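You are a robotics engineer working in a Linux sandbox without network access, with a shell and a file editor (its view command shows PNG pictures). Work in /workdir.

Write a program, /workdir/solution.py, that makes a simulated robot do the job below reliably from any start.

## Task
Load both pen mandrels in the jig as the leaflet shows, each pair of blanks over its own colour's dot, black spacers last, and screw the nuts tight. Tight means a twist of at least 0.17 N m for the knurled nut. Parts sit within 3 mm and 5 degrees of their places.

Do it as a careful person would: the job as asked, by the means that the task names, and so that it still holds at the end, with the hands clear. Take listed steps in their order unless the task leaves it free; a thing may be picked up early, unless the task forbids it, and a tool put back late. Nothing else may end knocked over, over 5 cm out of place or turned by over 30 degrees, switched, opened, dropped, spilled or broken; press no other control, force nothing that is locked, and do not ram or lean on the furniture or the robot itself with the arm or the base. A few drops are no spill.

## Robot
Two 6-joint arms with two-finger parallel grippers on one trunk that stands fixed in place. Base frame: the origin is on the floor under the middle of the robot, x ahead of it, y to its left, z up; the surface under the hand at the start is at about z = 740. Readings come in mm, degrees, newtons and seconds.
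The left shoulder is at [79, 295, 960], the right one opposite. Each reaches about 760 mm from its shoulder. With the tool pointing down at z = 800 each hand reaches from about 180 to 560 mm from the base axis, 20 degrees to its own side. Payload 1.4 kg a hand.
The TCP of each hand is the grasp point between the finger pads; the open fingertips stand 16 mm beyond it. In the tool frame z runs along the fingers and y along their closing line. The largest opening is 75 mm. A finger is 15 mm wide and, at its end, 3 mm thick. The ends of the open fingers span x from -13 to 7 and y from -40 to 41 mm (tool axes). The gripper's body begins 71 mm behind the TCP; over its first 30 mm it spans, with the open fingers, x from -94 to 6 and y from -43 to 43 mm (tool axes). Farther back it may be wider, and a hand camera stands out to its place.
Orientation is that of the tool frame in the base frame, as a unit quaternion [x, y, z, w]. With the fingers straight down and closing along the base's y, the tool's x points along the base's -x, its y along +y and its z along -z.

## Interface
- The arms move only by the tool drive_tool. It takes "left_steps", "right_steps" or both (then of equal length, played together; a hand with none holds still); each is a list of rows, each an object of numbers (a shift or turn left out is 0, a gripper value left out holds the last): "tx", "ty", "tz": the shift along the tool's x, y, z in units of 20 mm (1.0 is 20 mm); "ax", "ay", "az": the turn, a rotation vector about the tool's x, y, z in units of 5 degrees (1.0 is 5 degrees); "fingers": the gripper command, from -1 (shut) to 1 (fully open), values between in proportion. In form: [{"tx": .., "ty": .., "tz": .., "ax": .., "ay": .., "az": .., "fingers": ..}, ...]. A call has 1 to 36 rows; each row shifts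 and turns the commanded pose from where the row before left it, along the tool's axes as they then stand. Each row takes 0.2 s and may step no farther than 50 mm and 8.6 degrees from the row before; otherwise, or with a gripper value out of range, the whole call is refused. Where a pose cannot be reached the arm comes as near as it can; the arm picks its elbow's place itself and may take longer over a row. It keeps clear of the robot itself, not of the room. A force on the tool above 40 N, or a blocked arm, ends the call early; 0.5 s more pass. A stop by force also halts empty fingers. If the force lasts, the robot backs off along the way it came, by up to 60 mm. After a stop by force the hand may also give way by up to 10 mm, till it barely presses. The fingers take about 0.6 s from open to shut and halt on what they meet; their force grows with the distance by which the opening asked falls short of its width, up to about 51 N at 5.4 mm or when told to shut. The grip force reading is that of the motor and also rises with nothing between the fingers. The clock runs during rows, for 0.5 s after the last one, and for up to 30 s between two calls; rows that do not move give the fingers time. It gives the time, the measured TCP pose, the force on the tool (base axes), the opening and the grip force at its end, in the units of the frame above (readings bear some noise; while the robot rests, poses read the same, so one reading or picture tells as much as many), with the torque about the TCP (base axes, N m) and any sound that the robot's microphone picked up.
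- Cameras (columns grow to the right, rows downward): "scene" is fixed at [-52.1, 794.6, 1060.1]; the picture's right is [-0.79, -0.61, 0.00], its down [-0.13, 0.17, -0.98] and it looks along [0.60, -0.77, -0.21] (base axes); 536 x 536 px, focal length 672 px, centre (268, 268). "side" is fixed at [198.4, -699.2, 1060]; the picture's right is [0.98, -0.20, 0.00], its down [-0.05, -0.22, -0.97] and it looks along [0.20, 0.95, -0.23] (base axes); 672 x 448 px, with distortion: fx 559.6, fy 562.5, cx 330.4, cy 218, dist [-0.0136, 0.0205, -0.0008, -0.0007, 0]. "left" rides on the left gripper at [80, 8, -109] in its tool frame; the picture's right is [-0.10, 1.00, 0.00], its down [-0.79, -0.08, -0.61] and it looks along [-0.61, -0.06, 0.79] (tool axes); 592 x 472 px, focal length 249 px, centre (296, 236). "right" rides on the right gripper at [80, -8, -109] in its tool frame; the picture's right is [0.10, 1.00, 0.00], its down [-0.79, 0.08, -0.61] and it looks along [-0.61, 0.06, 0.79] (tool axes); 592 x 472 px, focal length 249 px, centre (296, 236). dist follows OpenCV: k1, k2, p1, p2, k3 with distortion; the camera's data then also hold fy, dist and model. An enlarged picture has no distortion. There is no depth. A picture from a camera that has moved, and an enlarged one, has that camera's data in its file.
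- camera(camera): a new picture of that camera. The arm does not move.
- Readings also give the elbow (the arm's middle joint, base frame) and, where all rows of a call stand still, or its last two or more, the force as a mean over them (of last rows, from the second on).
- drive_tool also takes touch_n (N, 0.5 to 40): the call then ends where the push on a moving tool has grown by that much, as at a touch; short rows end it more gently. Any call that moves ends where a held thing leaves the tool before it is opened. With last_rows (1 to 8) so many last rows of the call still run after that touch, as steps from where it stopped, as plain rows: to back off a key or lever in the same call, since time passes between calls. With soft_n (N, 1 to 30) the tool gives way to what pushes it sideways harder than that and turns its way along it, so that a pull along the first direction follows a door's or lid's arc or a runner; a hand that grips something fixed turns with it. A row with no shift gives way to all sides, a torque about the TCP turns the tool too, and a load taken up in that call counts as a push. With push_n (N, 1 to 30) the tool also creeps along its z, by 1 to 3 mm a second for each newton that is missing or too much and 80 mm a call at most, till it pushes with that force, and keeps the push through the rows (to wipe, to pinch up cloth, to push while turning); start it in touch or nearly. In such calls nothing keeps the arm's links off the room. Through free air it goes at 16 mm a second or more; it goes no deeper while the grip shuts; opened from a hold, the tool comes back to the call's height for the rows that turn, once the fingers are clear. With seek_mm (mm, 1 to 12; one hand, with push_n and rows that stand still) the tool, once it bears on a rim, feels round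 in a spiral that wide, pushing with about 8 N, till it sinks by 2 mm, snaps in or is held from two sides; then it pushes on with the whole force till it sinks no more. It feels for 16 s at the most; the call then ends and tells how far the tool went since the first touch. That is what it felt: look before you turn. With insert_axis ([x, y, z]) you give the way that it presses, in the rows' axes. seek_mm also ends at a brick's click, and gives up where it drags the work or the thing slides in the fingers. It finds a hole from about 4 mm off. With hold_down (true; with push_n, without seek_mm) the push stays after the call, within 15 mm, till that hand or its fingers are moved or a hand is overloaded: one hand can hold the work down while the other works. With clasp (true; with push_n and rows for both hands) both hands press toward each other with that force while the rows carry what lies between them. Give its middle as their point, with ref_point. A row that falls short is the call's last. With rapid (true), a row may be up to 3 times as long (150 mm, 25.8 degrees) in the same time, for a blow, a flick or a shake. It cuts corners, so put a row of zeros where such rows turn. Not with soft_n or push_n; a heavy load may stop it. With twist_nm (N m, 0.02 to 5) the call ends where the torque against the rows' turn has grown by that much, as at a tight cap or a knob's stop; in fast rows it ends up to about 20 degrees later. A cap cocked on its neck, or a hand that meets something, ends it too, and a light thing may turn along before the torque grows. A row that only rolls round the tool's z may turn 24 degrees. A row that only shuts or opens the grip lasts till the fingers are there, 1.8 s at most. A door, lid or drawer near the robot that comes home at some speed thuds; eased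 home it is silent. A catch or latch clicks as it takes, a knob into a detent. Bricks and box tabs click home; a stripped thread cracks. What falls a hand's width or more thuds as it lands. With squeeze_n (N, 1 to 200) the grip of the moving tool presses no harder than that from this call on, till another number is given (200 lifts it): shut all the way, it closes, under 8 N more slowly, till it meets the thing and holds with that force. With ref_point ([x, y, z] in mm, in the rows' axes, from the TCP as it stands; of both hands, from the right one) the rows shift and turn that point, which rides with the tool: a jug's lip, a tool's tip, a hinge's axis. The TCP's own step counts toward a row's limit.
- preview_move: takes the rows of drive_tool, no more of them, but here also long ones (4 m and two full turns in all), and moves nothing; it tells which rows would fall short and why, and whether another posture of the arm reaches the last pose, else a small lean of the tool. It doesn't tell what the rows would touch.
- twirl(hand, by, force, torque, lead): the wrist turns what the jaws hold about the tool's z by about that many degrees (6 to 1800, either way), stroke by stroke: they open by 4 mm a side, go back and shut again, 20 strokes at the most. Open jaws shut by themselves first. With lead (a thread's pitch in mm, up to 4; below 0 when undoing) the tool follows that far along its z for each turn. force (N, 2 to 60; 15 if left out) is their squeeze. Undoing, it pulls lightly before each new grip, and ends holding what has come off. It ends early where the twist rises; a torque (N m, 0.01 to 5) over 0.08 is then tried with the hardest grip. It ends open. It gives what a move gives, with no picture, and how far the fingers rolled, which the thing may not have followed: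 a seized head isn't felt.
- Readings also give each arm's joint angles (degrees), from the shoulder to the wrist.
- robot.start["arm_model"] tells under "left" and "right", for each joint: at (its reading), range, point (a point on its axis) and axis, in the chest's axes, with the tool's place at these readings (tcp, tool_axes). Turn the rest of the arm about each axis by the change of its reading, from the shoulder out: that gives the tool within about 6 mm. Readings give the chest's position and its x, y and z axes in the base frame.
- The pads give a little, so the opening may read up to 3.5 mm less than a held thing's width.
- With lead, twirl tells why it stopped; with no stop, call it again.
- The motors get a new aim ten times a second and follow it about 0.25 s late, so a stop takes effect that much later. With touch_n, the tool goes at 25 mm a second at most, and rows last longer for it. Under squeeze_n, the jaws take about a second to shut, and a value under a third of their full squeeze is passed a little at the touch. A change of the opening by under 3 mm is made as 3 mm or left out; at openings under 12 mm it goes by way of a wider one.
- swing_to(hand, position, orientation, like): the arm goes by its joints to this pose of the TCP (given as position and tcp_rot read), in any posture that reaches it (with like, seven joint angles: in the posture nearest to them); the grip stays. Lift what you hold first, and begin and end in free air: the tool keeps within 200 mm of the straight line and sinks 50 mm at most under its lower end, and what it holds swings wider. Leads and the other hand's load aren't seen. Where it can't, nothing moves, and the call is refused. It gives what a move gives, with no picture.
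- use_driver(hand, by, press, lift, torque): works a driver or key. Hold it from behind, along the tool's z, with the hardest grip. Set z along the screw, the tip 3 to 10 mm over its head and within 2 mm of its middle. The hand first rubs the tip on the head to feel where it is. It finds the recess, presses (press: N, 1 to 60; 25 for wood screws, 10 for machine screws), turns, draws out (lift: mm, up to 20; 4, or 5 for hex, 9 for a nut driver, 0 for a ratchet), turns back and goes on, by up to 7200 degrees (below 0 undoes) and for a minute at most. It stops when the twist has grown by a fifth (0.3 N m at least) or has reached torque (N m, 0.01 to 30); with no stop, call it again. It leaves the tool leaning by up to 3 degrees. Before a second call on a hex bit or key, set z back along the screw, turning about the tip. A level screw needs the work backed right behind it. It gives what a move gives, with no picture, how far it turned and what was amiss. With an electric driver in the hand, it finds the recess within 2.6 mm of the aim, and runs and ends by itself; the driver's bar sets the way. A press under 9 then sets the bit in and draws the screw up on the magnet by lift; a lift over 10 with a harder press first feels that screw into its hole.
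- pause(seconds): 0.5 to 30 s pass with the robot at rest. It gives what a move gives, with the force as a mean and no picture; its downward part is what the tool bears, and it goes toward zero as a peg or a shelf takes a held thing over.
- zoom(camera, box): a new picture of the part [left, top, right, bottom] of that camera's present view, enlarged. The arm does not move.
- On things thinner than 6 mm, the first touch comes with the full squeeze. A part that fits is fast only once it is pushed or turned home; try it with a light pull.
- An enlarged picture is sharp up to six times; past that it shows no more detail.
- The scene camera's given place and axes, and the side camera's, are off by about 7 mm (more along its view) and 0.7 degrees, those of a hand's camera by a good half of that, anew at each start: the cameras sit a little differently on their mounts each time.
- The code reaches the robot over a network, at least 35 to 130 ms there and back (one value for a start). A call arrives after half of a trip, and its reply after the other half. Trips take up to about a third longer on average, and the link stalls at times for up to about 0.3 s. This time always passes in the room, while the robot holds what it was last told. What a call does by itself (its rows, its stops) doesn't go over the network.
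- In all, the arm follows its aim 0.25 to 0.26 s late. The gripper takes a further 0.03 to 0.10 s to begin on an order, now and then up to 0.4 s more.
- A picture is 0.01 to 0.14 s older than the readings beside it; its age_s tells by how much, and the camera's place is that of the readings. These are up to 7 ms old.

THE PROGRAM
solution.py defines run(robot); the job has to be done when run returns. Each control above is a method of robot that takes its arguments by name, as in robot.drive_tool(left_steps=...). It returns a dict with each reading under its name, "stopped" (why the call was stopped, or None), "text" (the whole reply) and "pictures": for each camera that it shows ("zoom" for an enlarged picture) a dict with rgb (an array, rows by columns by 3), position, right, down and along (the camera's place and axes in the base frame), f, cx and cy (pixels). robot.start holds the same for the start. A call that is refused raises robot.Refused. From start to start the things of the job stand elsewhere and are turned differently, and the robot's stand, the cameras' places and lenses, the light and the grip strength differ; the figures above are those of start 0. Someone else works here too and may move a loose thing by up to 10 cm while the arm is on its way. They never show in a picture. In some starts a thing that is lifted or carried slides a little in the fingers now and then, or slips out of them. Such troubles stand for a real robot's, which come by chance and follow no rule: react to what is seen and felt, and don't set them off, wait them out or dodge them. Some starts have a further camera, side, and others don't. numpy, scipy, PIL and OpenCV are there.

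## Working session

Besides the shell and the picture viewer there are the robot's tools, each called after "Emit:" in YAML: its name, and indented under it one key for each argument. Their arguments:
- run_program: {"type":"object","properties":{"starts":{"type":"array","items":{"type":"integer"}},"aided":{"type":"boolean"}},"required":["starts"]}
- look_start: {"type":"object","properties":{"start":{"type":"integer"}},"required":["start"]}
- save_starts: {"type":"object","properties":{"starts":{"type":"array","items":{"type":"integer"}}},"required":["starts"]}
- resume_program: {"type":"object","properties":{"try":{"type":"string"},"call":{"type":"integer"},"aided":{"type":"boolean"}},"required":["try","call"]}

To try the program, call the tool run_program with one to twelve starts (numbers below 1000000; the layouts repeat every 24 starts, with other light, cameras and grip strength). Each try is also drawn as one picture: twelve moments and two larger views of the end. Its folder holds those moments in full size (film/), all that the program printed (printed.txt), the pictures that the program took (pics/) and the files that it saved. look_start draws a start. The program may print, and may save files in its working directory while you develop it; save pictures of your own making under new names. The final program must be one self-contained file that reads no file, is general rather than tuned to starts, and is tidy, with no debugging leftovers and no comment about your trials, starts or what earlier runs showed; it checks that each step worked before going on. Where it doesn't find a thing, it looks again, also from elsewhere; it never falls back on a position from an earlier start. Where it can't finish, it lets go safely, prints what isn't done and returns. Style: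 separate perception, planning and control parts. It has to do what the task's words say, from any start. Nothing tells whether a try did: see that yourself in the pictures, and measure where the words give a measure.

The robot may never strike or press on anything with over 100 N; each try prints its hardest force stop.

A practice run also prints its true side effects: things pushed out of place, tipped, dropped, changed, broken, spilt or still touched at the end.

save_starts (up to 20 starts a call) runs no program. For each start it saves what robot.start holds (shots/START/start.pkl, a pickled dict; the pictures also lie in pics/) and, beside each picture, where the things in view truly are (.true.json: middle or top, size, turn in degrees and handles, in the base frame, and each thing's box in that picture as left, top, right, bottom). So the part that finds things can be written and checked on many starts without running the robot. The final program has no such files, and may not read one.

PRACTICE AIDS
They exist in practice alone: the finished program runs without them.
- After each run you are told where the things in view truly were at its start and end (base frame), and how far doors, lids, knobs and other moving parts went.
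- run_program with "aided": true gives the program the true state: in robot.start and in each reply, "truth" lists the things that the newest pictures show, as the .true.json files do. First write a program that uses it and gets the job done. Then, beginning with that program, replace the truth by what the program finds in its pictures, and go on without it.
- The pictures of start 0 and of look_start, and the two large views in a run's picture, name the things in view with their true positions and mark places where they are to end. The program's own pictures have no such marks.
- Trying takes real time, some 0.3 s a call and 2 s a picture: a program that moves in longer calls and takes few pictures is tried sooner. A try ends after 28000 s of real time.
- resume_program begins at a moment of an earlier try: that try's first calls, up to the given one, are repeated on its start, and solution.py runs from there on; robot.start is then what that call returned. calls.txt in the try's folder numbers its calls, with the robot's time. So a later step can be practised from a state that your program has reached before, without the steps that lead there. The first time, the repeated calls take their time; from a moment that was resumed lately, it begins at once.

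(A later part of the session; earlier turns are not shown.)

```bash
cd /workdir; cat src/d_planning.py
```

```text
# ======================================================================================
# Planning
# ======================================================================================

FAR = 60.0                                               # clearances count up to this
BRUSH = 6.0                                              # how far the fingers may be bent aside by the jig


def finger_balls():
    """Balls (x, y, z, radius) that fill one finger; y counts from its inner face."""
    balls = []
    for z in (14, 10.5, 6, 0.5, -6, -14, -23, -33, -44, -56):
        radius = (3 + 0.3 * (16 - z)) / 2
        low, high = np.interp(z, [-56, -44, -23, 14], [-98, -84, -44, -6.5]) + 1.3 * radius, 6.5 - radius
        balls += [(x, radius, z, radius) for x in np.linspace(low, high, int((high - low) / radius / 1.6) + 2)]
    return np.array(balls)


FINGER_BALLS = finger_balls()
HAND_BALLS = np.array([(x, y, -75, 14) for x in (-83, -63, -44, -25, -5) for y in (-32, -11, 11, 32)]
                      + [(-80, 0, -96, 16)] + [(-43, 0, z, 31) for z in (-105, -130, -155, -178)]
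                      + [(x, 0, -118, 9) for x in (0, 14, 28, 42, 56, 70)])
CAMERA_BALL = np.array([0, 0, -12, 19.0])                # in the camera's axes


def prisms(body):
    """Rounded prisms (half x, half y, rounding, low, high) that bound a body."""
    if body.kind == "jig":
        return [(*JIG_HALF, 0, 0, JIG_HEIGHT), (*JIG_FOOT, 0, 0, FOOT_HEIGHT)]
    if body.kind == "rack":
        return [(*RACK_HALF, 0, 0, RACK_HEIGHT), (*RACK_FOOT, 0, 0, FOOT_HEIGHT)]
    if body.kind == "mandrel":
        return [(0, 0, SHANK_RADIUS, 0, SHANK), (0, 0, COLLAR_FLAT * 1.15, SHANK, COLLAR_TOP),
                (0, 0, ROD_RADIUS, COLLAR_TOP, MANDREL)]
    radius, height = PARTS[body.kind]
    return [(radius, radius, 0, 0, height) if body.kind in BLANKS else (0, 0, radius, 0, height)]


def block(low, high):
    """An upright box as a solid."""
    return pose_of(np.add(low, high) / 2, np.eye(3)), np.subtract(high, low) / 2, 0.0


def solids_of(body, lenient=False):
    """A blank, which tips over easily, is given a berth; if lenient, the fingers may brush the jig and the rack."""
    berth, shapes = 2.5 * (body.kind in BLANKS), prisms(body)
    if lenient and body.kind in ("jig", "rack"):         # and they may come down on the foot
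        berth, shapes = -BRUSH, shapes[:1]
    return [(pose_of(body.point([0, 0, (low + high) / 2]), body.axes), np.array([x, y, (high - low) / 2 + berth]),
             rounding + berth) for x, y, rounding, low, high in shapes]


def column(place, radius, height=75.0):
    return pose_of(place + height / 2 * UP, np.eye(3)), np.array([0, 0, height / 2]), radius


def balls_of(body):
    """Balls that cover a body, in the frame that it is posed in."""
    balls = []
    for x, y, rounding, low, high in prisms(body):
        radius = np.hypot(x, y) + rounding
        inset = min(radius, (high - low) / 2)
        for z in np.linspace(low + inset, high - inset, int((high - low) / (radius + 6)) + 1):
            balls.append((*body.point([0, 0, z]), radius))
    return np.array(balls)


def hulls_of(body):
    """Sets of points whose hulls cover a body."""
    hulls = []
    for x, y, rounding, low, high in prisms(body):
        corners = np.array(list(product({x, -x}, {y, -y}, (low - 0.5, high + 0.5))))
        hulls.append(body.point(np.vstack(corners[:, None] + arc(rounding + 1 + min(x, 10) / 4, 0, 12)[:, :3])))
    return hulls


def finger_hulls(pose, gap):
    """Sets of points whose hulls cover the ends of the fingers."""
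    corners = np.array([(x, gap / 2 + y, z) for z, thick, low in ((18, 5, -9), (-14, 15, -36)) for x in (low, 9) for y in (-2, thick)])
    return [carried(pose, corners * [1, side, 1]) for side in (1, -1)]


def distances(points, solids):
    """From each point to the nearest solid."""
    flat = points.reshape(-1, 3)
    nearest = np.full(len(flat), 2 * FAR)
    columns = np.ascontiguousarray(flat.T)
    for pose, half, rounding in solids:
        bounds = np.abs(pose[:3, :3]) @ (half + [rounding, rounding, 0]) + 1.5 * FAR
        near = np.flatnonzero((np.abs(columns - pose[:3, 3:]) < bounds[:, None]).all(0))
        x, y, z = np.abs(pose[:3, :3].T @ (columns[:, near] - pose[:3, 3:])) - half[:, None]
        side = np.hypot(np.maximum(x, 0), np.maximum(y, 0)) + np.minimum(np.maximum(x, y), 0) - rounding
        gap = np.hypot(np.maximum(side, 0), np.maximum(z, 0)) + np.minimum(np.maximum(side, z), 0)
        nearest[near] = np.minimum(nearest[near], gap)
    return nearest.reshape(points.shape[:-1])


class World:
    """What is known to be on the table."""
    STAND = [block((-200, -420, 770), (160, 420, 850))]
    UNSEEN = [block((AREA[0][0], -1000, TABLE), (1200, 1000, TABLE + RACK_SEAT + MANDREL + 5))]

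    def __init__(self):
        self.bodies, self.jig, self.clutter = [], None, list(self.UNSEEN)
        self.stacks, self.spots, self.mishaps = [], None, []

    def solids(self, without=(), lenient=False):
        clutter = [(pose, half, rounding - 2 * BRUSH * lenient) for pose, half, rounding in self.clutter]
        return self.STAND + clutter + [solid for body in self.bodies if body not in without for solid in solids_of(body, lenient)]

    def screens(self):
        return [solid for body in self.fixtures for solid in solids_of(body)]

    def by_a_foot(self, body):
        """Whether a part rests on the table close to the jig or the rack."""
        return (body.kind in PARTS and body.at[2] < TABLE + 15
                and distances(body.point(np.outer([0, 1], body.height * UP)), self.screens()).min() < PARTS[body.kind][0] + 12)

    def of_kind(self, *kinds):
        return [body for body in self.bodies if body.kind in kinds]

    @property
    def fixtures(self):
        return self.of_kind("jig", "rack")

    def loose(self, *kinds):
        """Those that are not yet in the jig."""
        return [body for body in self.of_kind(*kinds) if not any(body in stack.bodies for stack in self.stacks)]

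    def missing(self):
        """The kinds of which the map holds too few."""
        return [kind for kind, count in COUNTS.items() if len(self.of_kind(kind)) < count]

    def misgivings(self, chain, poses):
        """What it costs to use tool poses like those at which a step has failed."""
        return sum(3.0 * (np.linalg.norm(difference(poses, pose) * TURN_WEIGHT, axis=-1) < 90)
                   for other, pose in self.mishaps if other is chain)

    def changed(self, without, added=()):
        other = copy(self)
        other.bodies = [body for body in self.bodies if body not in without] + list(added)
        return other

    def mark_spots(self):
        """Places to put a part down at: those amid the things that stand on the table."""
        known = np.array([body.at[:2] for body in self.bodies], np.float32)
        grid = np.stack(np.meshgrid(*[np.arange(*ends, 20.0) for ends in AREA], TABLE), -1).reshape(-1, 3)
        hull = cv2.convexHull(known)
        self.spots = grid[[cv2.pointPolygonTest(hull, (x, y), True) > 5 for x, y, _ in grid]]


def arm_balls(chain, joints, gap, load=None):
    """Centres and radii of balls that cover forearm, hand and load."""
    links = chain.links(joints)
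    tool = links[..., 5, :, :] @ chain.tool
    camera = [*carried(chain.mount(), CAMERA_BALL[None, :3])[0], CAMERA_BALL[3]]
    balls = np.vstack([FINGER_BALLS, FINGER_BALLS * [1, -1, 1, 1], HAND_BALLS, camera] + ([balls_of(load)] if load else []))
    sides = np.sign(balls[:, 1:2]) * (np.arange(len(balls)) < 2 * len(FINGER_BALLS))[:, None]
    centres = carried(tool, balls[:, :3]) + sides * (np.asarray(gap)[..., None] / 2 * tool[..., :3, 1])[..., None, :]
    elbow, wrist, knuckle, palm = np.moveaxis(chain.riding(links, chain.points)[..., 2:, :], -2, 0)
    limb = [wrist + share * (elbow - wrist) for share in (0, 0.17, 0.34, 0.5)] + [knuckle + (knuckle - palm) / 3]
    return np.concatenate([centres, np.stack(limb, -2)], -2), np.r_[balls[:, 3], [48] * len(limb)]


def clearance(chain, joints, solids, gap, load=None, table=True):
    """How far the arm, with this opening and load, stays from the solids and from the table."""
    centres, radii = arm_balls(chain, joints, gap, load)
    room = distances(centres, solids) - radii
    above = centres[..., 2] - radii - TABLE
    above[..., :0 if table else 2 * len(FINGER_BALLS)] = FAR
    return np.minimum(np.minimum(room, above).min(-1), FAR)


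# ---- Ways through free air -------------------------------------------------------------

LEVERS = np.array([9.0, 9.0, 7.0, 4.5, 3.5, 2.5])        # mm that a degree of each joint may move the hand


def span(a, b):
    return np.linalg.norm((a - b) * LEVERS, axis=-1)


def route(chain, start, goal, solids, gap, load=None, margin=22.0):
    """Joint poses from start to goal that keep the margin; near their ends, as much of it as can be gained."""
    ends = clearance(chain, np.array([start, goal]), solids, gap, load)
    places = chain.pose(np.array([start, goal]))[:, :3, 3]

    def free(joints):
        away = np.linalg.norm(chain.pose(joints)[:, None, :3, 3] - places, axis=-1)
        return clearance(chain, joints, solids, gap, load) >= np.minimum(margin, (ends - 1.5 + gain * away).min(1))

    def passable(a, b):
        return free(np.linspace(a, b, int(span(a, b) / 14) + 3)[1:-1]).all()

    def shortened(way):
        last = next(k for k in range(len(way) - 1, 0, -1) if k == 1 or passable(way[0], way[k]))
        return [way[0]] + (shortened(way[last:]) if last < len(way) - 1 else [way[last]])

    random = np.random.default_rng(0)
    for gain, count in ((0.2, 300), (0.08, 300), (0.08, 900)):
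        if passable(start, goal):
            return [start, goal]
        share = np.clip(random.uniform(-0.4, 1.4, (count, 1)), 0, 1)
        scatter = (random.normal(size=(count, 6)) - [0, 0.8, 0, 0, 0, 0]) * random.uniform(2, 28, (count, 1)) * [0.4, 1, 1, 0.4, 0.4, 0.3]
        scatter[:, 3] -= scatter[:, 1:3].sum(1) * random.uniform(0.5, 1, count)   # the hand keeps most of its lean
        nodes = np.clip(start + share * (goal - start) + scatter, *chain.limits.T)
        nodes = np.vstack([start, goal, nodes[free(nodes)]])
        tightness = clearance(chain, nodes, solids, gap, load).clip(10) ** -2.0
        costs, checked = (span(nodes[:, None], nodes) ** 2 + 60 ** 2) * (tightness + tightness[:, None]), set()
        for _ in range(200):
            before = dijkstra(costs, indices=1, return_predecessors=True)[1]
            if before[0] < 0:
                break
            way = [0]
            while way[-1] != 1:
                way.append(before[way[-1]])
            barred = [pair for pair in zip(way, way[1:]) if pair not in checked and not passable(*nodes[list(pair)])]
            if not barred:
                return shortened(nodes[way])
            checked.update(zip(way, way[1:]))
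            for a, b in barred:
                costs[a, b] = costs[b, a] = 0
    return None


def paced(way, step):
    """Joint poses along a way, at most step apart, easing in and out."""
    lengths = np.r_[0, np.cumsum([max(span(a, b), np.abs(a - b).sum() * step / 7.5) for a, b in zip(way, way[1:])])]
    marks = [0.0]
    while marks[-1] < lengths[-1] or len(marks) < 2:
        corner = np.abs(lengths - marks[-1]).min()
        marks.append(min(lengths[-1], marks[-1] + min(step, step / 3 + corner / 2)))
    return np.stack([np.interp(marks[1:], lengths, column) for column in np.transpose(way)], -1)


# ---- Places to look from ---------------------------------------------------------------

OVER_FLOOR = 6.0 * UP                                    # where a small part would show


def perches_of(fixture):
    """Places over the top and the foot of the jig or the rack, where a dropped part may come to rest."""
    (x, y, _, _, top), (foot_x, foot_y, _, _, foot) = prisms(fixture)
    plate = [(u, v, top) for u, v in product(evenly(x - 8, 17), evenly(y - 8, 17))]
    ledge = [(u, v, foot) for u, v in product(evenly(foot_x - 7, 17), evenly(foot_y - 7, 17)) if abs(u) > x or abs(v) > y]
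    return fixture.point(plate + ledge) + OVER_FLOOR


def in_sight(chain, joints, points, solids):
    """How well each pose's wide view would show each point, from 0 to 1."""
    cameras = chain.pose(joints) @ chain.mount()
    rays = points - cameras[:, None, :3, 3]
    local, length = rays @ cameras[:, :3, :3], np.linalg.norm(rays, axis=-1)
    across, down = np.moveaxis(local[..., :2] / np.maximum(local[..., 2:], 1), -1, 0)
    quality = ((np.abs(across) < 1.08) & (down > -0.86) & (down < -0.2)
               & (rays[..., 2] < -0.42 * length)) * np.clip((620 - length) / 200, 0, 1)
    rows, columns = np.nonzero(quality)
    toward = rays[rows, columns] / rays[rows, columns][:, 2:]
    for rise in (12, 32, 55):
        quality[rows, columns] *= distances(points[columns] + rise * toward, solids) > 4
    return quality


def from_a_corner(chain, joints, body, solids):
    """How well each pose would show a body from all of its three axes at once."""
    eyes = (chain.pose(joints) @ chain.mount())[:, :3, 3]
    return in_sight(chain, joints, body.middle[None], solids)[:, 0] * np.abs(unit(body.local(eyes))).min(1)


def viewpoints(chain, world, count, lowest, tilts, random):
    """Random poses in free air, with the hand no lower than lowest and leaning within tilts."""
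    azimuth, reach = random.uniform(-85, 85, count), random.uniform(230, 600, count)
    places = chain.points[0] * [1, 1, 0] + heading(azimuth) * reach[:, None]
    places[:, 2] = random.uniform(lowest, 1060, count)
    axes = tool_axes(azimuth + random.normal(0, 22, count), random.uniform(*tilts, count),
                     random.normal(0, 1, count) * random.choice([10, 50], count))
    joints, reached = chain.solve(pose_of(places, axes), rounds=10)
    joints = joints[reached & (places[:, 0] > AREA[0][0] + 10)]
    return joints[clearance(chain, joints, world.solids(), FULL_GAP) > 28]


# ---- Grips and transfers ---------------------------------------------------------------

AZIMUTHS = np.arange(0.0, 360.0, 10.0)
STAND_OFF = 45.0                                         # from where the hand comes to a rod, and leaves it
EASY, RISKY = 10.0, 13.0                                 # costs of transfers that leave the hand ample room, or little
ROOMY = 8.0                                              # the same for a pick alone
ROD_PINCH, SHALLOW_PINCH = (-1, 0, 3), (-1.5, 0, 14)     # the shallow one is for parts that touch a wall
NUT_LIFT = 35.0                                          # from the spacer to clear over the tip
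FLATTEST = 75.0                                          # the tool's lean while it stands a mandrel on the table
HALF_HIDDEN = 0.3                                        # with more of it hidden, a part is not found surely
BLANK_GAP = 38.0                                         # fits round a blank however it is turned
JAW_ROOM = 6.0                                           # between each open finger and the thing
< truncated lines 295-533 >
...gers."""
    depths = np.arange(most, 0, -2.0)[::-1]
    joints, reached = arm.chain.solve(shifted(pose, -np.outer(depths, UP)), arm.joints)
    free = reached & (clearance(arm.chain, joints, world.solids(), arm.gap + 8) > 3.5)
    return depths[np.cumprod(free) > 0].max(initial=0.0)


def squaring_pose(arm, world, blank):
    """The tool's pose for a pinch that turns a blank on its rod into line with the jig; None if it needs or allows none."""
    askew = wrap(blank.yaw - world.jig.yaw - HEX_PLAY, 90)
    azimuths = np.arange(0, 360, 90) + HEX_PLAY + askew - np.clip(askew, -17, 17)   # in larger steps, it may jam
    tools = np.vstack([Grip(tilt, 36, (0, 0, 5)).tool(azimuths) for tilt in (48, 55, 62, 70)])
    poses = pose_of(blank.at, world.jig.axes) @ tools
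    costs = stance_costs(arm.chain, poses, ((0, 0, 6), (STAND_OFF, 0, 8)), world.solids([blank]), BLANK_GAP)
    return poses[costs.argmin()] if abs(askew) > 3 and costs.min() < np.inf else None


def free_turn(arm, pose, centre, solids):
    """How far the hand can swing from a pose, clockwise round the upright through centre."""
    angles = -np.arange(3.0, 160, 3)
    joints, reached = arm.chain.solve(swung(pose, centre, angles))
    free = (reached & (slack_of(arm.chain, joints) > 2) & (np.abs(joints[:, 4] - 90) < 60)
            & (clearance(arm.chain, joints, solids, 50) > 8))
    return angles[np.cumprod(free) > 0].min(initial=0.0)


def best_wrench(arms, world, stack):
    """The arm, grip and azimuth from which a nut on its rod can be turned farthest at a stroke."""
    nut, options = stack.bodies[-1], []
    poses = pose_of(nut.at, np.eye(3)) @ np.array([grip.tool(AZIMUTHS) for grip in WRENCH_GRIPS])
    for arm in arms:
        costs = stance_costs(arm.chain, poses, ((0, 0, 8), (0, -8, 8), (STAND_OFF, 0, 8)), world.solids(stack.bodies), 50)
        costs = costs / 3 - clockwise_runs(costs) + np.c_[[grip.cost for grip in WRENCH_GRIPS]]
        grip, azimuth = np.unravel_index(costs.argmin(), costs.shape)
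        options.append((costs.min(), arm, WRENCH_GRIPS[grip], AZIMUTHS[azimuth]))
    return min(options, key=lambda option: option[0])[1:]


class Stack:
    """One socket of the jig and what stands in it, from the mandrel up."""

    def __init__(self, jig, side):
        self.colour, self.bodies = jig.colours[side > 0], []
        self.socket = jig.point([0, side * SOCKET_OFFSET, JIG_HEIGHT])
        self.threaded = self.tight = False               # the state of its nut

    @property
    def needs(self):
        """The kind of thing that comes next; None when all are on."""
        kind = (*ORDER, None)[len(self.bodies)]
        return self.colour if kind == "blank" else kind

    @property
    def filled(self):
        """How high up the mandrel its parts reach."""
        return FIRST_SEAT + sum(part.height for part in self.bodies[1:])

    @property
    def thread_start(self):
        """Where a nut rests before it is turned."""
        return self.bodies[0].point(NUT_START * UP)

    def shift(self, change):
        for body in self.bodies:
            body.at = body.at + change

    def entry(self, body):
        """Where the body's lower face meets the socket or the rod."""
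        return self.bodies[0].top if self.bodies and body.kind != "mandrel" else self.socket

    def seat(self, body):
        if body.kind == "mandrel":
            return self.socket - (SHANK + SOCKET_DEPTH) * UP
        return self.bodies[0].point(self.filled * UP)


@dataclass(eq=False)
class Transfer:
    """One arm takes a body with a grip and brings it to a stack, to a spot on the table, or only upright."""
    arm: object
    body: Body
    grip: Grip
    taking: float                                        # azimuths, in the body's and in the goal's axes
    leaving: float
    goal: object
    cost: float


def best_transfer(arm, body, grips, taking, leaving, goal):
    """The cheapest pairing of the costs of taking a body and of leaving it."""
    costs = taking[:, :, None] + leaving[:, None, :]
    if body.kind == "mandrel":                           # its hexagon has to meet the socket's
        costs = costs + np.where((AZIMUTHS[:, None] - AZIMUTHS) % 60 == 0, 0, np.inf)
    grip, first, second = np.unravel_index(costs.argmin(), costs.shape)
    return Transfer(arm, body, grips[grip], AZIMUTHS[first], AZIMUTHS[second], goal, costs.min())


def cheapest(transfers):
    return min((each for each in transfers if each and each.cost < np.inf), key=lambda each: each.cost, default=None)


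def direct_transfer(arms, world, bodies, stack):
    """The best way to bring one of the bodies to the stack in one go; None if there is none."""
    options = []
    for arm, body in product(arms, bodies):
        if body.lying:
            continue
        grips = grips_for(body)
        taking = pick_costs(arm.chain, world, body, grips)
        if np.isfinite(taking).any():
            options.append(best_transfer(arm, body, grips, taking, fit_costs(arm.chain, world, body, grips, stack), stack))
    return cheapest(options)


def raising(arms, world, mandrel):
    """The best way to take up a mandrel that lies; None if there is none."""
    grips = lying_grips(mandrel)
    return cheapest(best_transfer(arm, mandrel, grips, pick_costs(arm.chain, world, mandrel, grips),
                                  np.zeros((len(grips), len(AZIMUTHS))), None) for arm in arms)


def within_reach(arms, world, body, most):
    """Whether a hand can take a part up at less than this cost."""
    return any(pick_costs(arm.chain, world, body, grips).min() < most
               for grips in (grips_for(body), relay_grips(body))[:1 + (body.kind in PARTS)] for arm in arms)


def placings(world, body, spot, upright):
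    """Ways to put a part down on a spot."""
    if upright:
        return [replace(body, at=spot, axes=yawed(world.jig.yaw + yaw)) for yaw in (0, 30, -30)[:1 + 2 * (body.kind in BLANKS)]]
    return [body.moved(spot + PARTS[body.kind][0] * UP - body.middle, yaw * UP) for yaw in (0, 50, -50, 100, -100, 150, -150)]


def best_placing(world, body, ways, suits, upright):
    """The best of the ways (arm, grips as taken, grips as left, costs of taking) to a spot where suits(world, part) holds."""
    room = distances(world.spots + 8 * UP, world.solids([body]))
    order = np.argsort(level_distance(world.spots, world.jig.point([-140, 0, 0])) / 8 - np.minimum(room, 70))
    found = []
    for spot in world.spots[order][room[order] > 30][:80 * bool(ways)]:
        if any(level_distance(spot, option.goal.middle) < 35 for option in found):
            continue
        for moved in placings(world, body, spot, upright):
            after = world.changed([body], [moved])
            option = cheapest(best_transfer(arm, body, grips, taking, pick_costs(arm.chain, after, moved, leaving), moved)
                              for arm, grips, leaving, taking in ways)
            if option and suits(after, moved):
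                found.append(option)
                break
        if len(found) > 2:
            break
    return cheapest(found)


def relay(arms, world, body, suits, upright=True):
    """A way to move a part to a free spot that suits it; None if there is none."""
    grips, ways = lying_grips(body) if body.lying and upright else relay_grips(body), []
    for arm in arms:
        taking = pick_costs(arm.chain, world, body, grips)
        best = [k for k in np.argsort(taking.min(1))[:6] if taking[k].min() < np.inf]
        leaving = [replace(grips[k], lean=0, tilt=min(grips[k].tilt, steepest(body))) if upright else grips[k] for k in best]
        ways += [(arm, [grips[k] for k in best], leaving, taking[best])] * bool(best)
    return best_placing(world, body, ways, suits, upright)


def overturning(arms, world, stack):
    """A way to take a nut off its rod and to put it down so steeply that it falls on its other face."""
    nut, grip = stack.bodies[-1], Grip(90, 5.5, (-1, 0, 11))
    poses, stages = nut.pose @ grip.tool(AZIMUTHS[None]), ((0, 0, 8), (0, NUT_LIFT, 8), (STAND_OFF, 0, 8))
    ways = [(arm, [grip], [grip], stance_costs(arm.chain, poses, stages, world.solids(stack.bodies), 50)) for arm in arms]
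    return best_placing(world, Body("nut", nut.at, turned([-127, 0, 0])), ways, lambda *_: True, upright=False)


def blockers_of(arms, world, body, most):
    """The fewest neighbours that keep the hands from taking a part at less than this cost; none if moving them won't help."""
    blockers = sorted((other for other in world.loose(*PARTS) if other is not body and level_distance(other.at, body.at) < 190),
                      key=lambda other: -level_distance(other.at, body.at))
    if within_reach(arms, world, body, most) or not within_reach(arms, world.changed(blockers), body, most):
        return []
    for other in list(blockers):
        if within_reach(arms, world.changed([each for each in blockers if each is not other]), body, most):
            blockers.remove(other)
    return blockers


def clear_way(arms, world, body, most, depth=1):
    """A way to move one of those neighbours."""
    blockers = blockers_of(arms, world, body, most)
    option = cheapest(relay(arms, world, other, lambda after, _: within_reach(arms, after.changed(blockers), body, most),
                            upright=not other.lying) for other in blockers)
    return option or cheapest(clear_way(arms, world, other, most, depth - 1) for other in blockers if depth)


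def suiting(arms, stacks, most):
    """A test of whether a part can be taken to one of the stacks at less than this cost."""
    def suits(world, part):
        direct = cheapest(direct_transfer(arms, world, [part], stack) for stack in stacks)
        return direct is not None and direct.cost < most
    return suits


def bring_out(arms, world, bodies, stacks):
    """A step toward having one of these parts where it can be taken to one of the stacks."""
    def stand_in_the_open(body):
        return (relay(arms, world, body, suiting(arms, stacks, EASY)) or relay(arms, world, body, suiting(arms, stacks, np.inf)))

    def shift(body):
        return body.lying and relay(arms, world, body, lambda after, part: standing_cost(arms, after, part) < 6, upright=False)

    best = None
    for step in (stand_in_the_open, shift, *(partial(clear_way, arms, world, most=most) for most in (ROOMY, RISKY, np.inf))):
        best = cheapest([best, *map(step, bodies)])
        if best and best.cost < RISKY:
            break
    return best


def raised(chain, pose, mandrel, height):
    """Poses by which a hand that holds a lying mandrel at this height draws it up till it hangs."""
    ways = -np.outer(np.linspace(0, height, 9), mandrel.axes[:, 2])
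    level = ways[np.abs(level_distance(pose[:3, 3] + ways, chain.points[0]) - 370).argmin()]
    angles = np.radians(np.arange(15.0, 91, 15))[:, None]
    return shifted(pose, (1 - np.cos(angles)) * level + np.sin(angles) * height * UP)


def hanging_pose(arm, pose):
    """The steep pose of the tool at this place from which its camera best sees a hanging mandrel."""
    poses = pose_of(pose[:3, 3], tool_axes(bearing(forward(pose)), np.array([28.0, 18, 8, 0])))
    joints, reached = arm.chain.solve(poses, arm.joints)
    return poses[np.argmax(reached & (slack_of(arm.chain, joints) > 3))]


def hole_under(world, place):
    """Where a mandrel stands that has slid into a hole right under this place; None if there is no hole."""
    rack = world.of_kind("rack")[0]
    floors = ([rack.point([side * RACK_PITCH / 2, 0, RACK_SEAT]) for side in (1, -1)]
              + [stack.socket - SHANK * UP for stack in world.stacks])
    return next((floor for floor in floors if level_distance(floor, place) < 12), None)


def parking_pose(arm, world):
    """The pose of the held mandrel on the nearest free spot; it leans if the hand can't get so flat."""
    spots = world.spots[distances(world.spots + 8 * UP, world.solids()) > 25]
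    to_tool, options = np.linalg.inv(arm.load.pose), []
    lean = max(np.degrees(np.arccos(-to_tool[2, 2])) - FLATTEST, 0) * np.cross(UP, forward(to_tool))
    for spot in sorted(spots, key=lambda spot: level_distance(spot, arm.held.at)):
        azimuths = bearing(spot - arm.chain.points[0]) + np.array([0.0, 25, -25]) - bearing(forward(to_tool))
        poses = pose_of(spot, yawed(azimuths) @ turned(lean))
        stages = ((0, 0, 10), (0, JIG_HEIGHT + 14, 10), (STAND_OFF, 0, 10))
        costs = stance_costs(arm.chain, poses @ to_tool, stages, world.solids(), FULL_GAP / 2)
        if costs.min() < np.inf and within_reach([arm], world, arm.load.posed(poses[costs.argmin()]), 7):
            room = distances(spot[None] + 8 * UP, world.solids())[0]
            options.append((costs.min() + level_distance(spot, arm.held.at) / 40 - min(room, 60) / 10, poses[costs.argmin()]))
        if len(options) > 7:
            break
    return min(options, key=lambda option: option[0], default=(0, None))[1]


def shut_in(arms, world):
    """The parts that the hands could hardly get at with the mandrels in the jig, and the stacks as they then are."""
    later = world.changed(world.loose("mandrel", *PARTS))
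    stacks = [copy(stack) for stack in world.stacks]
    for stack in stacks:
        mandrel = Body("mandrel", np.zeros(3))
        stack.bodies = [replace(mandrel, at=stack.seat(mandrel))]
        later.clutter = later.clutter + [column(stack.socket, 18, MANDREL - SHANK)]
    return [part for part in world.loose(*PARTS) if not within_reach(arms, later, part, ROOMY)], stacks


def next_transfer(arms, world):
    """What to move next, going through the leaflet's steps on both mandrels in turn."""
    level = min(len(stack.bodies) for stack in world.stacks)
    stacks = [stack for stack in world.stacks if len(stack.bodies) == level]
    urgent, later = [part for part in world.loose(*PARTS) if part.at[2] > TABLE + 40], stacks
    if not any(stack.bodies for stack in world.stacks):
        urgent, later = shut_in(arms, world)
    early = bring_out(arms, world, urgent, later)        # they would only get harder to reach
    if early:
        return early
    option = (cheapest(raising(arms, world, mandrel) for mandrel in world.loose("mandrel") if mandrel.lying)
              or cheapest(direct_transfer(arms, world, world.loose(stack.needs), stack) for stack in stacks))
    if option is None and level == 0:
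        return cheapest(clear_way(arms, world, mandrel, np.inf) for mandrel in world.loose("mandrel"))
    if option is None:
        return cheapest(bring_out(arms, world, world.loose(stack.needs), [stack]) for stack in stacks)
    if level > 0 and option.cost > EASY + 1:
        detour = cheapest([relay(arms, world, option.body, suiting(arms, [option.goal], EASY)),
                           clear_way(arms, world, option.body, ROOMY)])
        return detour if detour and detour.cost + 3 < option.cost else option
    return option
```

```bash
cd /workdir; sed -n 292,535p src/d_planning.py
```

```text
HALF_HIDDEN = 0.3                                        # with more of it hidden, a part is not found surely
BLANK_GAP = 38.0                                         # fits round a blank however it is turned
JAW_ROOM = 6.0                                           # between each open finger and the thing


@dataclass(frozen=True)
class Grip:
    """The tool leans by tilt from a thing's axis; its point pinch lies on that axis at height."""
    tilt: float
    height: float
    pinch: tuple
    cost: float = 0.0
    lean: float = 0.0                                    # sideways; the closing fingers tip the thing by as much
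    askew: float = 0.0                                   # from the faces of a blank
    spin: float = 0.0                                    # round the fingers

    def tool(self, azimuth):
        """The tool's pose in the thing's axes."""
        axes = yawed(azimuth + self.askew) @ turned([self.lean, 0, 0]) @ tool_axes(0, self.tilt, self.spin)
        return pose_of(self.height * UP - axes @ self.pinch, axes)

    @property
    def endwise(self):
        return abs(self.spin) == 90

    def opening(self, body):
        """The gap with which the fingers come to a body."""
        return (body.height if self.endwise else width_of(body, self.askew)) + 2 * JAW_ROOM


def lying_grips(body):
    """The grips with which a thing that lies can be taken from above, to be stood up."""
    if body.kind == "mandrel":
        return [Grip(tilt, height, (-1, 0, 7), abs(tilt - 90) / 15 + abs(height - 200) / 15, spin=spin)
                for tilt, height, spin in product((55, 72, 90, 108, 125), (182, 196, 210), (0, 180))]
    if body.kind in BLANKS:
        return [Grip(tilt, 42, (0, 0, 10), (tilt - 58) / 4) for tilt in (58, 65, 72)]
    return [Grip(tilt, body.height / 2, (0, 0, 13), abs(tilt - 68) / 8 + abs(askew) / 6, askew=askew)
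            for tilt, askew in product((60, 68, 76), (0, 15, -15))]


def shifting_grips(body):
    """The grips, across it or by its ends, with which a part that lies can be moved as it lies."""
    grip, grips = partial(Grip, height=body.height / 2, pinch=(1.5, 0, 10 if body.kind in BLANKS else 12)), []
    for side, lean in product((1, -1), (-25, -12, 0, 14, 28, 42)):
        grips += [grip(90 + aside, cost=1 + abs(lean) / 20 + abs(aside) / 4, askew=-side * lean, spin=side * 90)
                  for aside in ((0,) if body.kind in BLANKS else (0, 15, -15))]
        grips += [grip(90 + side * lean, cost=abs(lean) / 20 + abs(askew) / 6, askew=askew, spin=90 - side * 90)
                  for askew in ((0,) if body.kind in BLANKS else (0, 18, -18))]
    return grips + [replace(each, pinch=SHALLOW_PINCH, cost=each.cost + 4) for each in grips if 42 in (abs(each.askew), abs(each.tilt - 90))]


def steepest(body):
    """How far the tool can lean while it stands a part on the table."""
    return 57 if body.kind in BLANKS else 47


def grips_for(body):
    """The grips with which a thing can be fitted."""
    if body.lying:
        return lying_grips(body)
    if body.kind == "mandrel":
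        return [Grip(tilt, height, ROD_PINCH, abs(tilt - 62) / 10 + (height - 105) / 40)
                for tilt in (57, 62, 68, 75) for height in (105, 135)]
    if body.kind in BLANKS:
        return [Grip(tilt, height, (0, 0, 7), abs(tilt - 48) / 8 + (height - 30) / 10)
                for tilt, height in ((30, 30), (37, 30), (43, 30), (48, 30), (52, 38), (43, 38), (57, 42))]
    return [Grip(tilt, 8.2 + 1.5 * (body.kind == "spacer"), (1.5, 0, 12), abs(tilt - 45) / 8) for tilt in (25, 32, 39, 45, 49)]


def relay_grips(body):
    """The grips with which a part can be moved to a better place."""
    if body.lying:
        return shifting_grips(body)
    tilts = (4, 15, 25, 32, 39, 45)
    if body.kind in BLANKS:
        return [Grip(tilt, 38, (0, 0, 7), abs(lean) / 3 + 3 * (askew != 0), lean, askew) for tilt in (*tilts, 52, 57)
                for lean, askew in ((0, 0), (10, 0), (-10, 0), (0, 22), (0, 45), (0, -22))]
    usual = [Grip(tilt, min(body.height - 3.3, height) + tilt / 90 + abs(lean) / 9, (1.5, 0, 12),
                  abs(lean) / 5 + (height - 8) / 4, lean)
             for tilt in tilts for lean in (0, 10, -10, 20, -20) for height in (8, 14)[:1 + (body.kind == "spacer")]]
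    return (usual + [Grip(tilt, 8.2, SHALLOW_PINCH, 4) for tilt in (43, 48)]
            + [Grip(tilt, 8.2, (1.5, 0, 12), tilt / 15) for tilt in (56, 64) if body.at[2] > TABLE + 40])


WRENCH_GRIPS = [Grip(tilt, 5.5, (-2, 0, 5), abs(tilt - 45) / 10) for tilt in (39, 45, 52, 60)]


def width_of(body, askew=0.0):
    """How far a body keeps the fingers apart."""
    across = np.abs(heading(askew * (body.kind in BLANKS))).sum()
    return 2 * across * (ROD_RADIUS if body.kind == "mandrel" else PARTS[body.kind][0])


def forward(poses):
    """The level direction in which the fingers point."""
    return unit(np.cross(poses[..., :3, 1], UP))


def slack_of(chain, joints):
    return np.minimum(joints - chain.limits[:, 0], chain.limits[:, 1] - joints).min(-1)


def stance_costs(chain, poses, stages, solids, gaps):
    """What it costs to work at each tool pose, by way of stages (back, up, least room); inf if barred."""
    costs, rows = np.zeros(poses.shape[:-2]), np.ones(poses.shape[:-2], bool)
    joints, gaps, elbow = chain.guess(poses), np.broadcast_to(gaps, costs.shape), 180.0
    for back, up, least in stages:
        joints[rows], reached = chain.solve(shifted(poses[rows], up * UP - back * forward(poses[rows])), joints[rows], 10)
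        rows[rows], elbow = reached, np.minimum(elbow, joints[..., 2])
        if not rows.any():
            break
        room = clearance(chain, joints[rows], solids, gaps[rows], table=False)
        slack = slack_of(chain, joints[rows])
        costs[rows] += 6 / np.clip(room - least + 1, 0.1, 14) + 3 / (np.minimum(slack, 15) + 1)
        rows[rows] = (room > least) & (slack > 1)
        if not rows.any():
            break
    stretch = np.maximum(level_distance(poses[..., :3, 3], chain.points[0]) - 500, 0) / 90
    costs += (np.abs(joints[..., 4] - 90) / 45) ** 2 + stretch ** 2 + np.interp(elbow, [27, 33, 37, 50, 62], [12, 7, 6, 1.4, 0])
    return np.where(rows, costs, np.inf)


def hidden_share(chain, poses, body, solids):
    """How much of a part the solids hide from the camera at each tool pose."""
    eyes = (poses @ chain.mount())[..., None, :3, 3]
    radius, *ends = (PARTS[body.kind][0], 1, body.height) if body.kind in PARTS else (ROD_RADIUS, 175, 205)
    marks = body.point(np.vstack([arc(radius, z, 4)[:, :3] for z in np.linspace(*ends, 3)]))
    shares = np.linspace(0.05, 0.85, 18)[:, None, None, None, None]
    return (distances(marks + shares * (eyes - marks), solids) < 2).any(0).mean(-1)


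def peephole(arm, world, pose, body):
    """Where a body is hidden from this pose of the tool, the nearest joint readings that show it; otherwise None."""
    chain, joints, solids = arm.chain, arm.reach(pose), world.solids([body])
    if hidden_share(chain, pose[None, None], body, solids) <= HALF_HIDDEN:
        return None
    nearby = joints + np.random.default_rng(0).normal(size=(6000, 6)) * 65 / LEVERS
    nearby = nearby[(slack_of(chain, nearby) > 3) & (nearby[:, 2] > min(joints[2], 45))]
    nearby = nearby[in_sight(chain, nearby, body.top[None], [])[:, 0] > 0]
    nearby = np.vstack([joints, nearby[clearance(chain, nearby, solids, arm.gap) > 12]])
    return nearby[np.argmin(500 * hidden_share(chain, chain.pose(nearby)[None], body, solids)[0] + span(nearby, joints))]


def hover_height(body, grip):
    """How far above its grip the hand first stops."""
    return 30 if body.lying else body.height - grip.height + 22


def grip_costs(chain, world, body, grips, lenient):
    solids, costs = world.solids([body], lenient), np.full((len(grips), len(AZIMUTHS)), np.inf)
    columns = AZIMUTHS == 90 if body.lying else AZIMUTHS % (90 if body.kind in BLANKS else 10) == 0
    poses = body.pose @ np.array([grip.tool(AZIMUTHS[columns]) for grip in grips])
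    if body.kind == "mandrel" and not body.lying:
        stages, hidden = ((0, 0, 8), (STAND_OFF, 0, 8), (0, RACK_HEIGHT, 8)), 0.0
    else:
        high = np.array([hover_height(body, grip) for grip in grips])
        stages = ((0, 0, 2.5), (0, high.max() / 2, 2.5), (0, high.max(), 5))
        hidden = hidden_share(chain, shifted(poses, high[:, None, None] * UP), body, world.solids([body]))
        hidden = 10 * hidden + 6 * (hidden > HALF_HIDDEN) + 2 * hidden_share(chain, poses, body, solids)
    gaps = np.c_[[grip.opening(body) for grip in grips]]
    costs[:, columns] = stance_costs(chain, poses, stages, solids, gaps) + hidden + world.misgivings(chain, poses)
    if body.kind == "mandrel" and body.lying:
        ways = np.array([raised(chain, pose, body, grip.height) for pose, grip in zip(poses[:, 0], grips)])
        costs[:, columns] += stance_costs(chain, ways, ((0, 0, 5),), solids, gaps).mean(1, keepdims=True) / 2
    return costs + np.c_[[grip.cost for grip in grips]]


def pick_costs(chain, world, body, grips):
    """Costs of taking a body up, or of putting it down, by grip and azimuth."""
    costs = grip_costs(chain, world, body, grips, False)
    if body.kind in PARTS and (body.lying or distances(body.at[None], world.screens())[0] < PARTS[body.kind][0] + 6):
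        return np.minimum(costs, grip_costs(chain, world, body, grips, True) + np.where(costs < np.inf, 2, 6))
    return costs


def best_opening(arm, world, body, grip, pose):
    """A standing blank tips over at a touch, so the fingers come to it as wide open as its neighbours allow."""
    more = np.arange(0.0, 17 if body.kind in BLANKS and not body.lying else 1, 4)
    joints = np.tile(arm.reach(pose), (len(more), 1))
    room = clearance(arm.chain, joints, world.solids([body]), grip.opening(body) + more, table=False)
    return grip.opening(body) + more[np.argmin(1 / room.clip(0.1) + 1 / (JAW_ROOM + more / 2))]


def way_out(arm, world, part):
    """The level direction in which the hand can draw a part farthest into the open."""
    shifts, solids = np.multiply.outer([12.0, 30.0], heading(AZIMUTHS)), world.solids([part])
    joints, reached = arm.chain.solve(shifted(arm.pose, shifts), arm.joints)
    room = (2 * distances(np.r_[part.middle[:2], TABLE + 4] + shifts, solids)
            + clearance(arm.chain, joints, solids, arm.gap, table=False))
    return heading(AZIMUTHS[np.where(reached, room, -FAR).sum(0).argmax()])


def standing_cost(arms, world, part):
    """What it costs to take a part that lies, so that it can be stood up."""
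    return min(99, *(pick_costs(arm.chain, world, part, lying_grips(part)).min() for arm in arms))


def handier(arms, world, body):
    """A part that lies is the same from both ends; this gives it the way round that suits the hands."""
    ways_round = [body, body.flipped()] if body.lying and body.kind in PARTS else []
    return min(ways_round, key=partial(standing_cost, arms, world), default=body)


def clockwise_runs(costs):
    """For how many azimuths in a row, clockwise from each, the costs stay low."""
    return np.cumprod([np.roll(costs < 9, k, -1) for k in range(16)], 0).sum(0)


def fit_costs(chain, world, body, grips, stack):
    """Costs of fitting a body at its place in the jig, by grip and by azimuth from the jig's x."""
    poses = pose_of(stack.entry(body), world.jig.axes) @ np.array([grip.tool(AZIMUTHS) for grip in grips])
    depth = min(stack.entry(body)[2] - stack.seat(body)[2], 80)
    solids = world.solids((body, *stack.bodies))
    stages = ((0, 32, 10), (0, 0, 10), (0, -depth / 2, 8), (0, -depth, 6), (STAND_OFF, -depth, 8))
    costs = stance_costs(chain, poses, stages, solids, width_of(body) + 2 * JAW_ROOM) + world.misgivings(chain, poses)
    if body.kind in BLANKS:
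        costs += 6 * (AZIMUTHS % 90 > 0) + np.abs(wrap(AZIMUTHS, 90)) / 10
    if body.kind == "nut":                               # its first turn should be a long one
        steps = clockwise_runs(costs)
        costs = np.where(steps > 4, costs / 2 + (16 - steps) / 3, np.inf)
    return costs


def outlooks(arm, world, tool, place):
    """Poses to both sides of this one from which the camera shows a place past what the hand holds."""
    ahead, found = forward(tool), []
    aside, back = np.array(list(product((45, 35, 25), range(70, 131, 10)))).T
    for left in (np.cross(UP, ahead), np.cross(ahead, UP)):
        poses = shifted(tool, np.outer(aside, left) - np.outer(back, ahead))
        cameras = poses @ arm.chain.mount()
        _, down, along = np.einsum("ni,nij->jn", place - cameras[:, :3, 3], cameras[:, :3, :3])
        joints, reached = arm.chain.solve(poses)
        room = clearance(arm.chain, joints, world.solids(), arm.gap, arm.load)
        usable = reached & (room > 10) & (down > -0.8 * along)
        if usable.any():
            found.append(poses[usable][(np.minimum(room, 17) + aside / 4 - back / 20)[usable].argmax()])
    return sorted(found, key=lambda pose: level_distance(pose[:3, 3], arm.pose[:3, 3]))


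def free_depth(arm, pose, most, world):
    """How far the hand can sink from a pose, with a rod between its fingers."""
    depths = np.arange(most, 0, -2.0)[::-1]
    joints, reached = arm.chain.solve(shifted(pose, -np.outer(depths, UP)), arm.joints)
```

```bash
cd /workdir; cat src/h_job.py; cat dev/ld.py
```

```text
# ======================================================================================
# The job
# ======================================================================================

class Job:
    MOST_SETBACKS = 20

    def __init__(self, robot):
        self.world = World()
        self.arms = [Arm(robot, side, self.world) for side in ("left", "right")]
        self.survey = Survey(self.arms, self.world)
        self.worker, self.transfer = None, None          # these stay set while a step is unfinished
        self.lost, self.doubted = None, []

    def call_up(self, arm):
        self.survey.take_turn(arm)
        self.worker = Worker(arm, self.world)
        return self.worker

    def take(self, transfer):
        worker, body = self.call_up(transfer.arm), transfer.body
        try:
            worker.take(body, transfer.grip, transfer.taking)
        except Trouble as trouble:
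            self.world.mishaps.append((transfer.arm.chain, body.pose @ transfer.grip.tool(transfer.taking)))
            self.doubt(body, isinstance(trouble, (Retry, Barred)))
            raise

    def doubt(self, body, mildly):
        """A thing that was not taken as planned is searched for anew, sooner or later."""
        in_hole = hole_under(self.world, body.at) is not None
        if not (in_hole and mildly):
            self.doubted.append(body)
        if body in self.world.bodies and self.doubted.count(body) > (2 if in_hole else 1 if mildly else 0):
            self.world.bodies.remove(body)

    def put_down(self, place, azimuth):
        """A part that has lain may roll or tip back, so it is left to be searched for."""
        part, self.lost = self.worker.put_down(place, self.transfer.grip, azimuth), place.at
        if not self.transfer.body.lying:
            self.worker.see_standing(part)

    def deliver(self, transfer):
        worker, goal, grip, kind = self.worker, transfer.goal, transfer.grip, transfer.body.kind
        if goal is None:
            return worker.set_mandrel_aside()
        if isinstance(goal, Body):
            return self.put_down(goal, transfer.leaving)
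        fit_in = {"mandrel": worker.insert_mandrel, "nut": worker.start_nut}.get(kind, worker.thread_part)
        for attempts_left in (3, 2, 1, 0):
            try:
                return fit_in(goal, self.world.jig.yaw + transfer.leaving + HEX_PLAY * (kind in BLANKS))
            except Trouble as trouble:
                if not worker.holds():
                    raise
                if not attempts_left:
                    entry = pose_of(goal.entry(transfer.body), self.world.jig.axes)
                    self.world.mishaps.append((transfer.arm.chain, entry @ grip.tool(transfer.leaving)))
                    raise
                print(f"Trying again: {trouble}.")
            if kind == "mandrel":
                worker.raise_mandrel()
            else:
                worker.arm.back_off()

    def turn_nut_over(self, stack):
        """A nut that has slid past the thread is tried the other way up."""
        transfer = overturning(self.arms, self.world, stack)
        if transfer is None:
            raise Hopeless("no hand can turn the nut over")
        self.transfer = replace(transfer, body=transfer.goal, taking=transfer.leaving)   # it is never put back
        self.call_up(transfer.arm).take_nut_off(stack, transfer.grip, transfer.taking)
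        self.deliver(self.transfer)

    def recover(self):
        """Get the hand empty and into the open after a setback."""
        worker, arm, transfer = self.worker, self.worker.arm, self.transfer
        kind, goal, self.lost = transfer.body.kind, transfer.goal, arm.pose[:3, 3]
        if worker.holds() and kind == "mandrel":
            return worker.set_mandrel_aside()
        if worker.holds():
            arm.back_off()
            return self.put_down(transfer.body, transfer.taking)
        arm.open(min(arm.gap + 2 * JAW_ROOM, FULL_GAP))
        arm.back_off()
        if (isinstance(goal, Stack) and goal.bodies and goal.needs == kind and kind in self.world.missing()
                and level_distance(self.lost, goal.socket) < 80):
            worker.look_on_rod(goal, kind, transfer.grip, self.world.jig.yaw + transfer.leaving)

    def step(self):
        """Do the next thing that is left to do."""
        loose_nuts = [stack for stack in self.world.stacks if stack.needs is None and not stack.tight]
        if self.worker:
            self.recover()
        elif self.world.missing():
            self.survey.review(self.world.jig.at if self.lost is None else self.lost)
        elif loose_nuts and not loose_nuts[0].threaded:
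            self.turn_nut_over(loose_nuts[0])
        elif loose_nuts:
            arm, grip, azimuth = best_wrench(self.arms, self.world, loose_nuts[0])
            self.call_up(arm).screw_down(loose_nuts[0], grip, azimuth)
        else:
            transfer = next_transfer(self.arms, self.world)
            if transfer is None:
                raise Hopeless("no hand can get at the next part")
            self.transfer = transfer
            self.take(transfer)
            self.deliver(transfer)
        self.worker = None

    def work(self):
        self.survey.run()
        setbacks = 0
        while self.worker or not all(stack.tight for stack in self.world.stacks):
            try:
                self.step()
            except Trouble as trouble:
                print(f"Setback: {trouble}.")
                setbacks += 1
                if setbacks > self.MOST_SETBACKS:
                    raise Hopeless("there were too many setbacks") from trouble

    def finish(self):
        """Leave the hands empty and clear, and tell what is left undone."""
        for _ in range(2):
            with suppress(Trouble):
                if self.worker:
                    self.recover()
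                self.worker = None
        for arm in self.arms:
            with suppress(Trouble):
                arm.park()
        for stack in self.world.stacks:
            if stack.needs:
                print(f"The {stack.colour} side still lacks: {', '.join(ORDER[len(stack.bodies):])}.")
            elif not stack.tight:
                print(f"The nut on the {stack.colour} side is not tight.")


def run(robot):
    job = Job(robot)
    try:
        job.work()
        print("Both mandrels are loaded and their nuts are tight.")
    except (Hopeless, Trouble) as reason:
        print(f"The job is not done: {reason}.")
    job.finish()
exec(open('/workdir/dev/lib.py').read()); _l=locate,find_pinched; exec(open('/workdir/dev/hooks.py').read()); locate,find_pinched=_l
def job(d): return undump('/workdir/runs/%s/job.pkl'%d)
```

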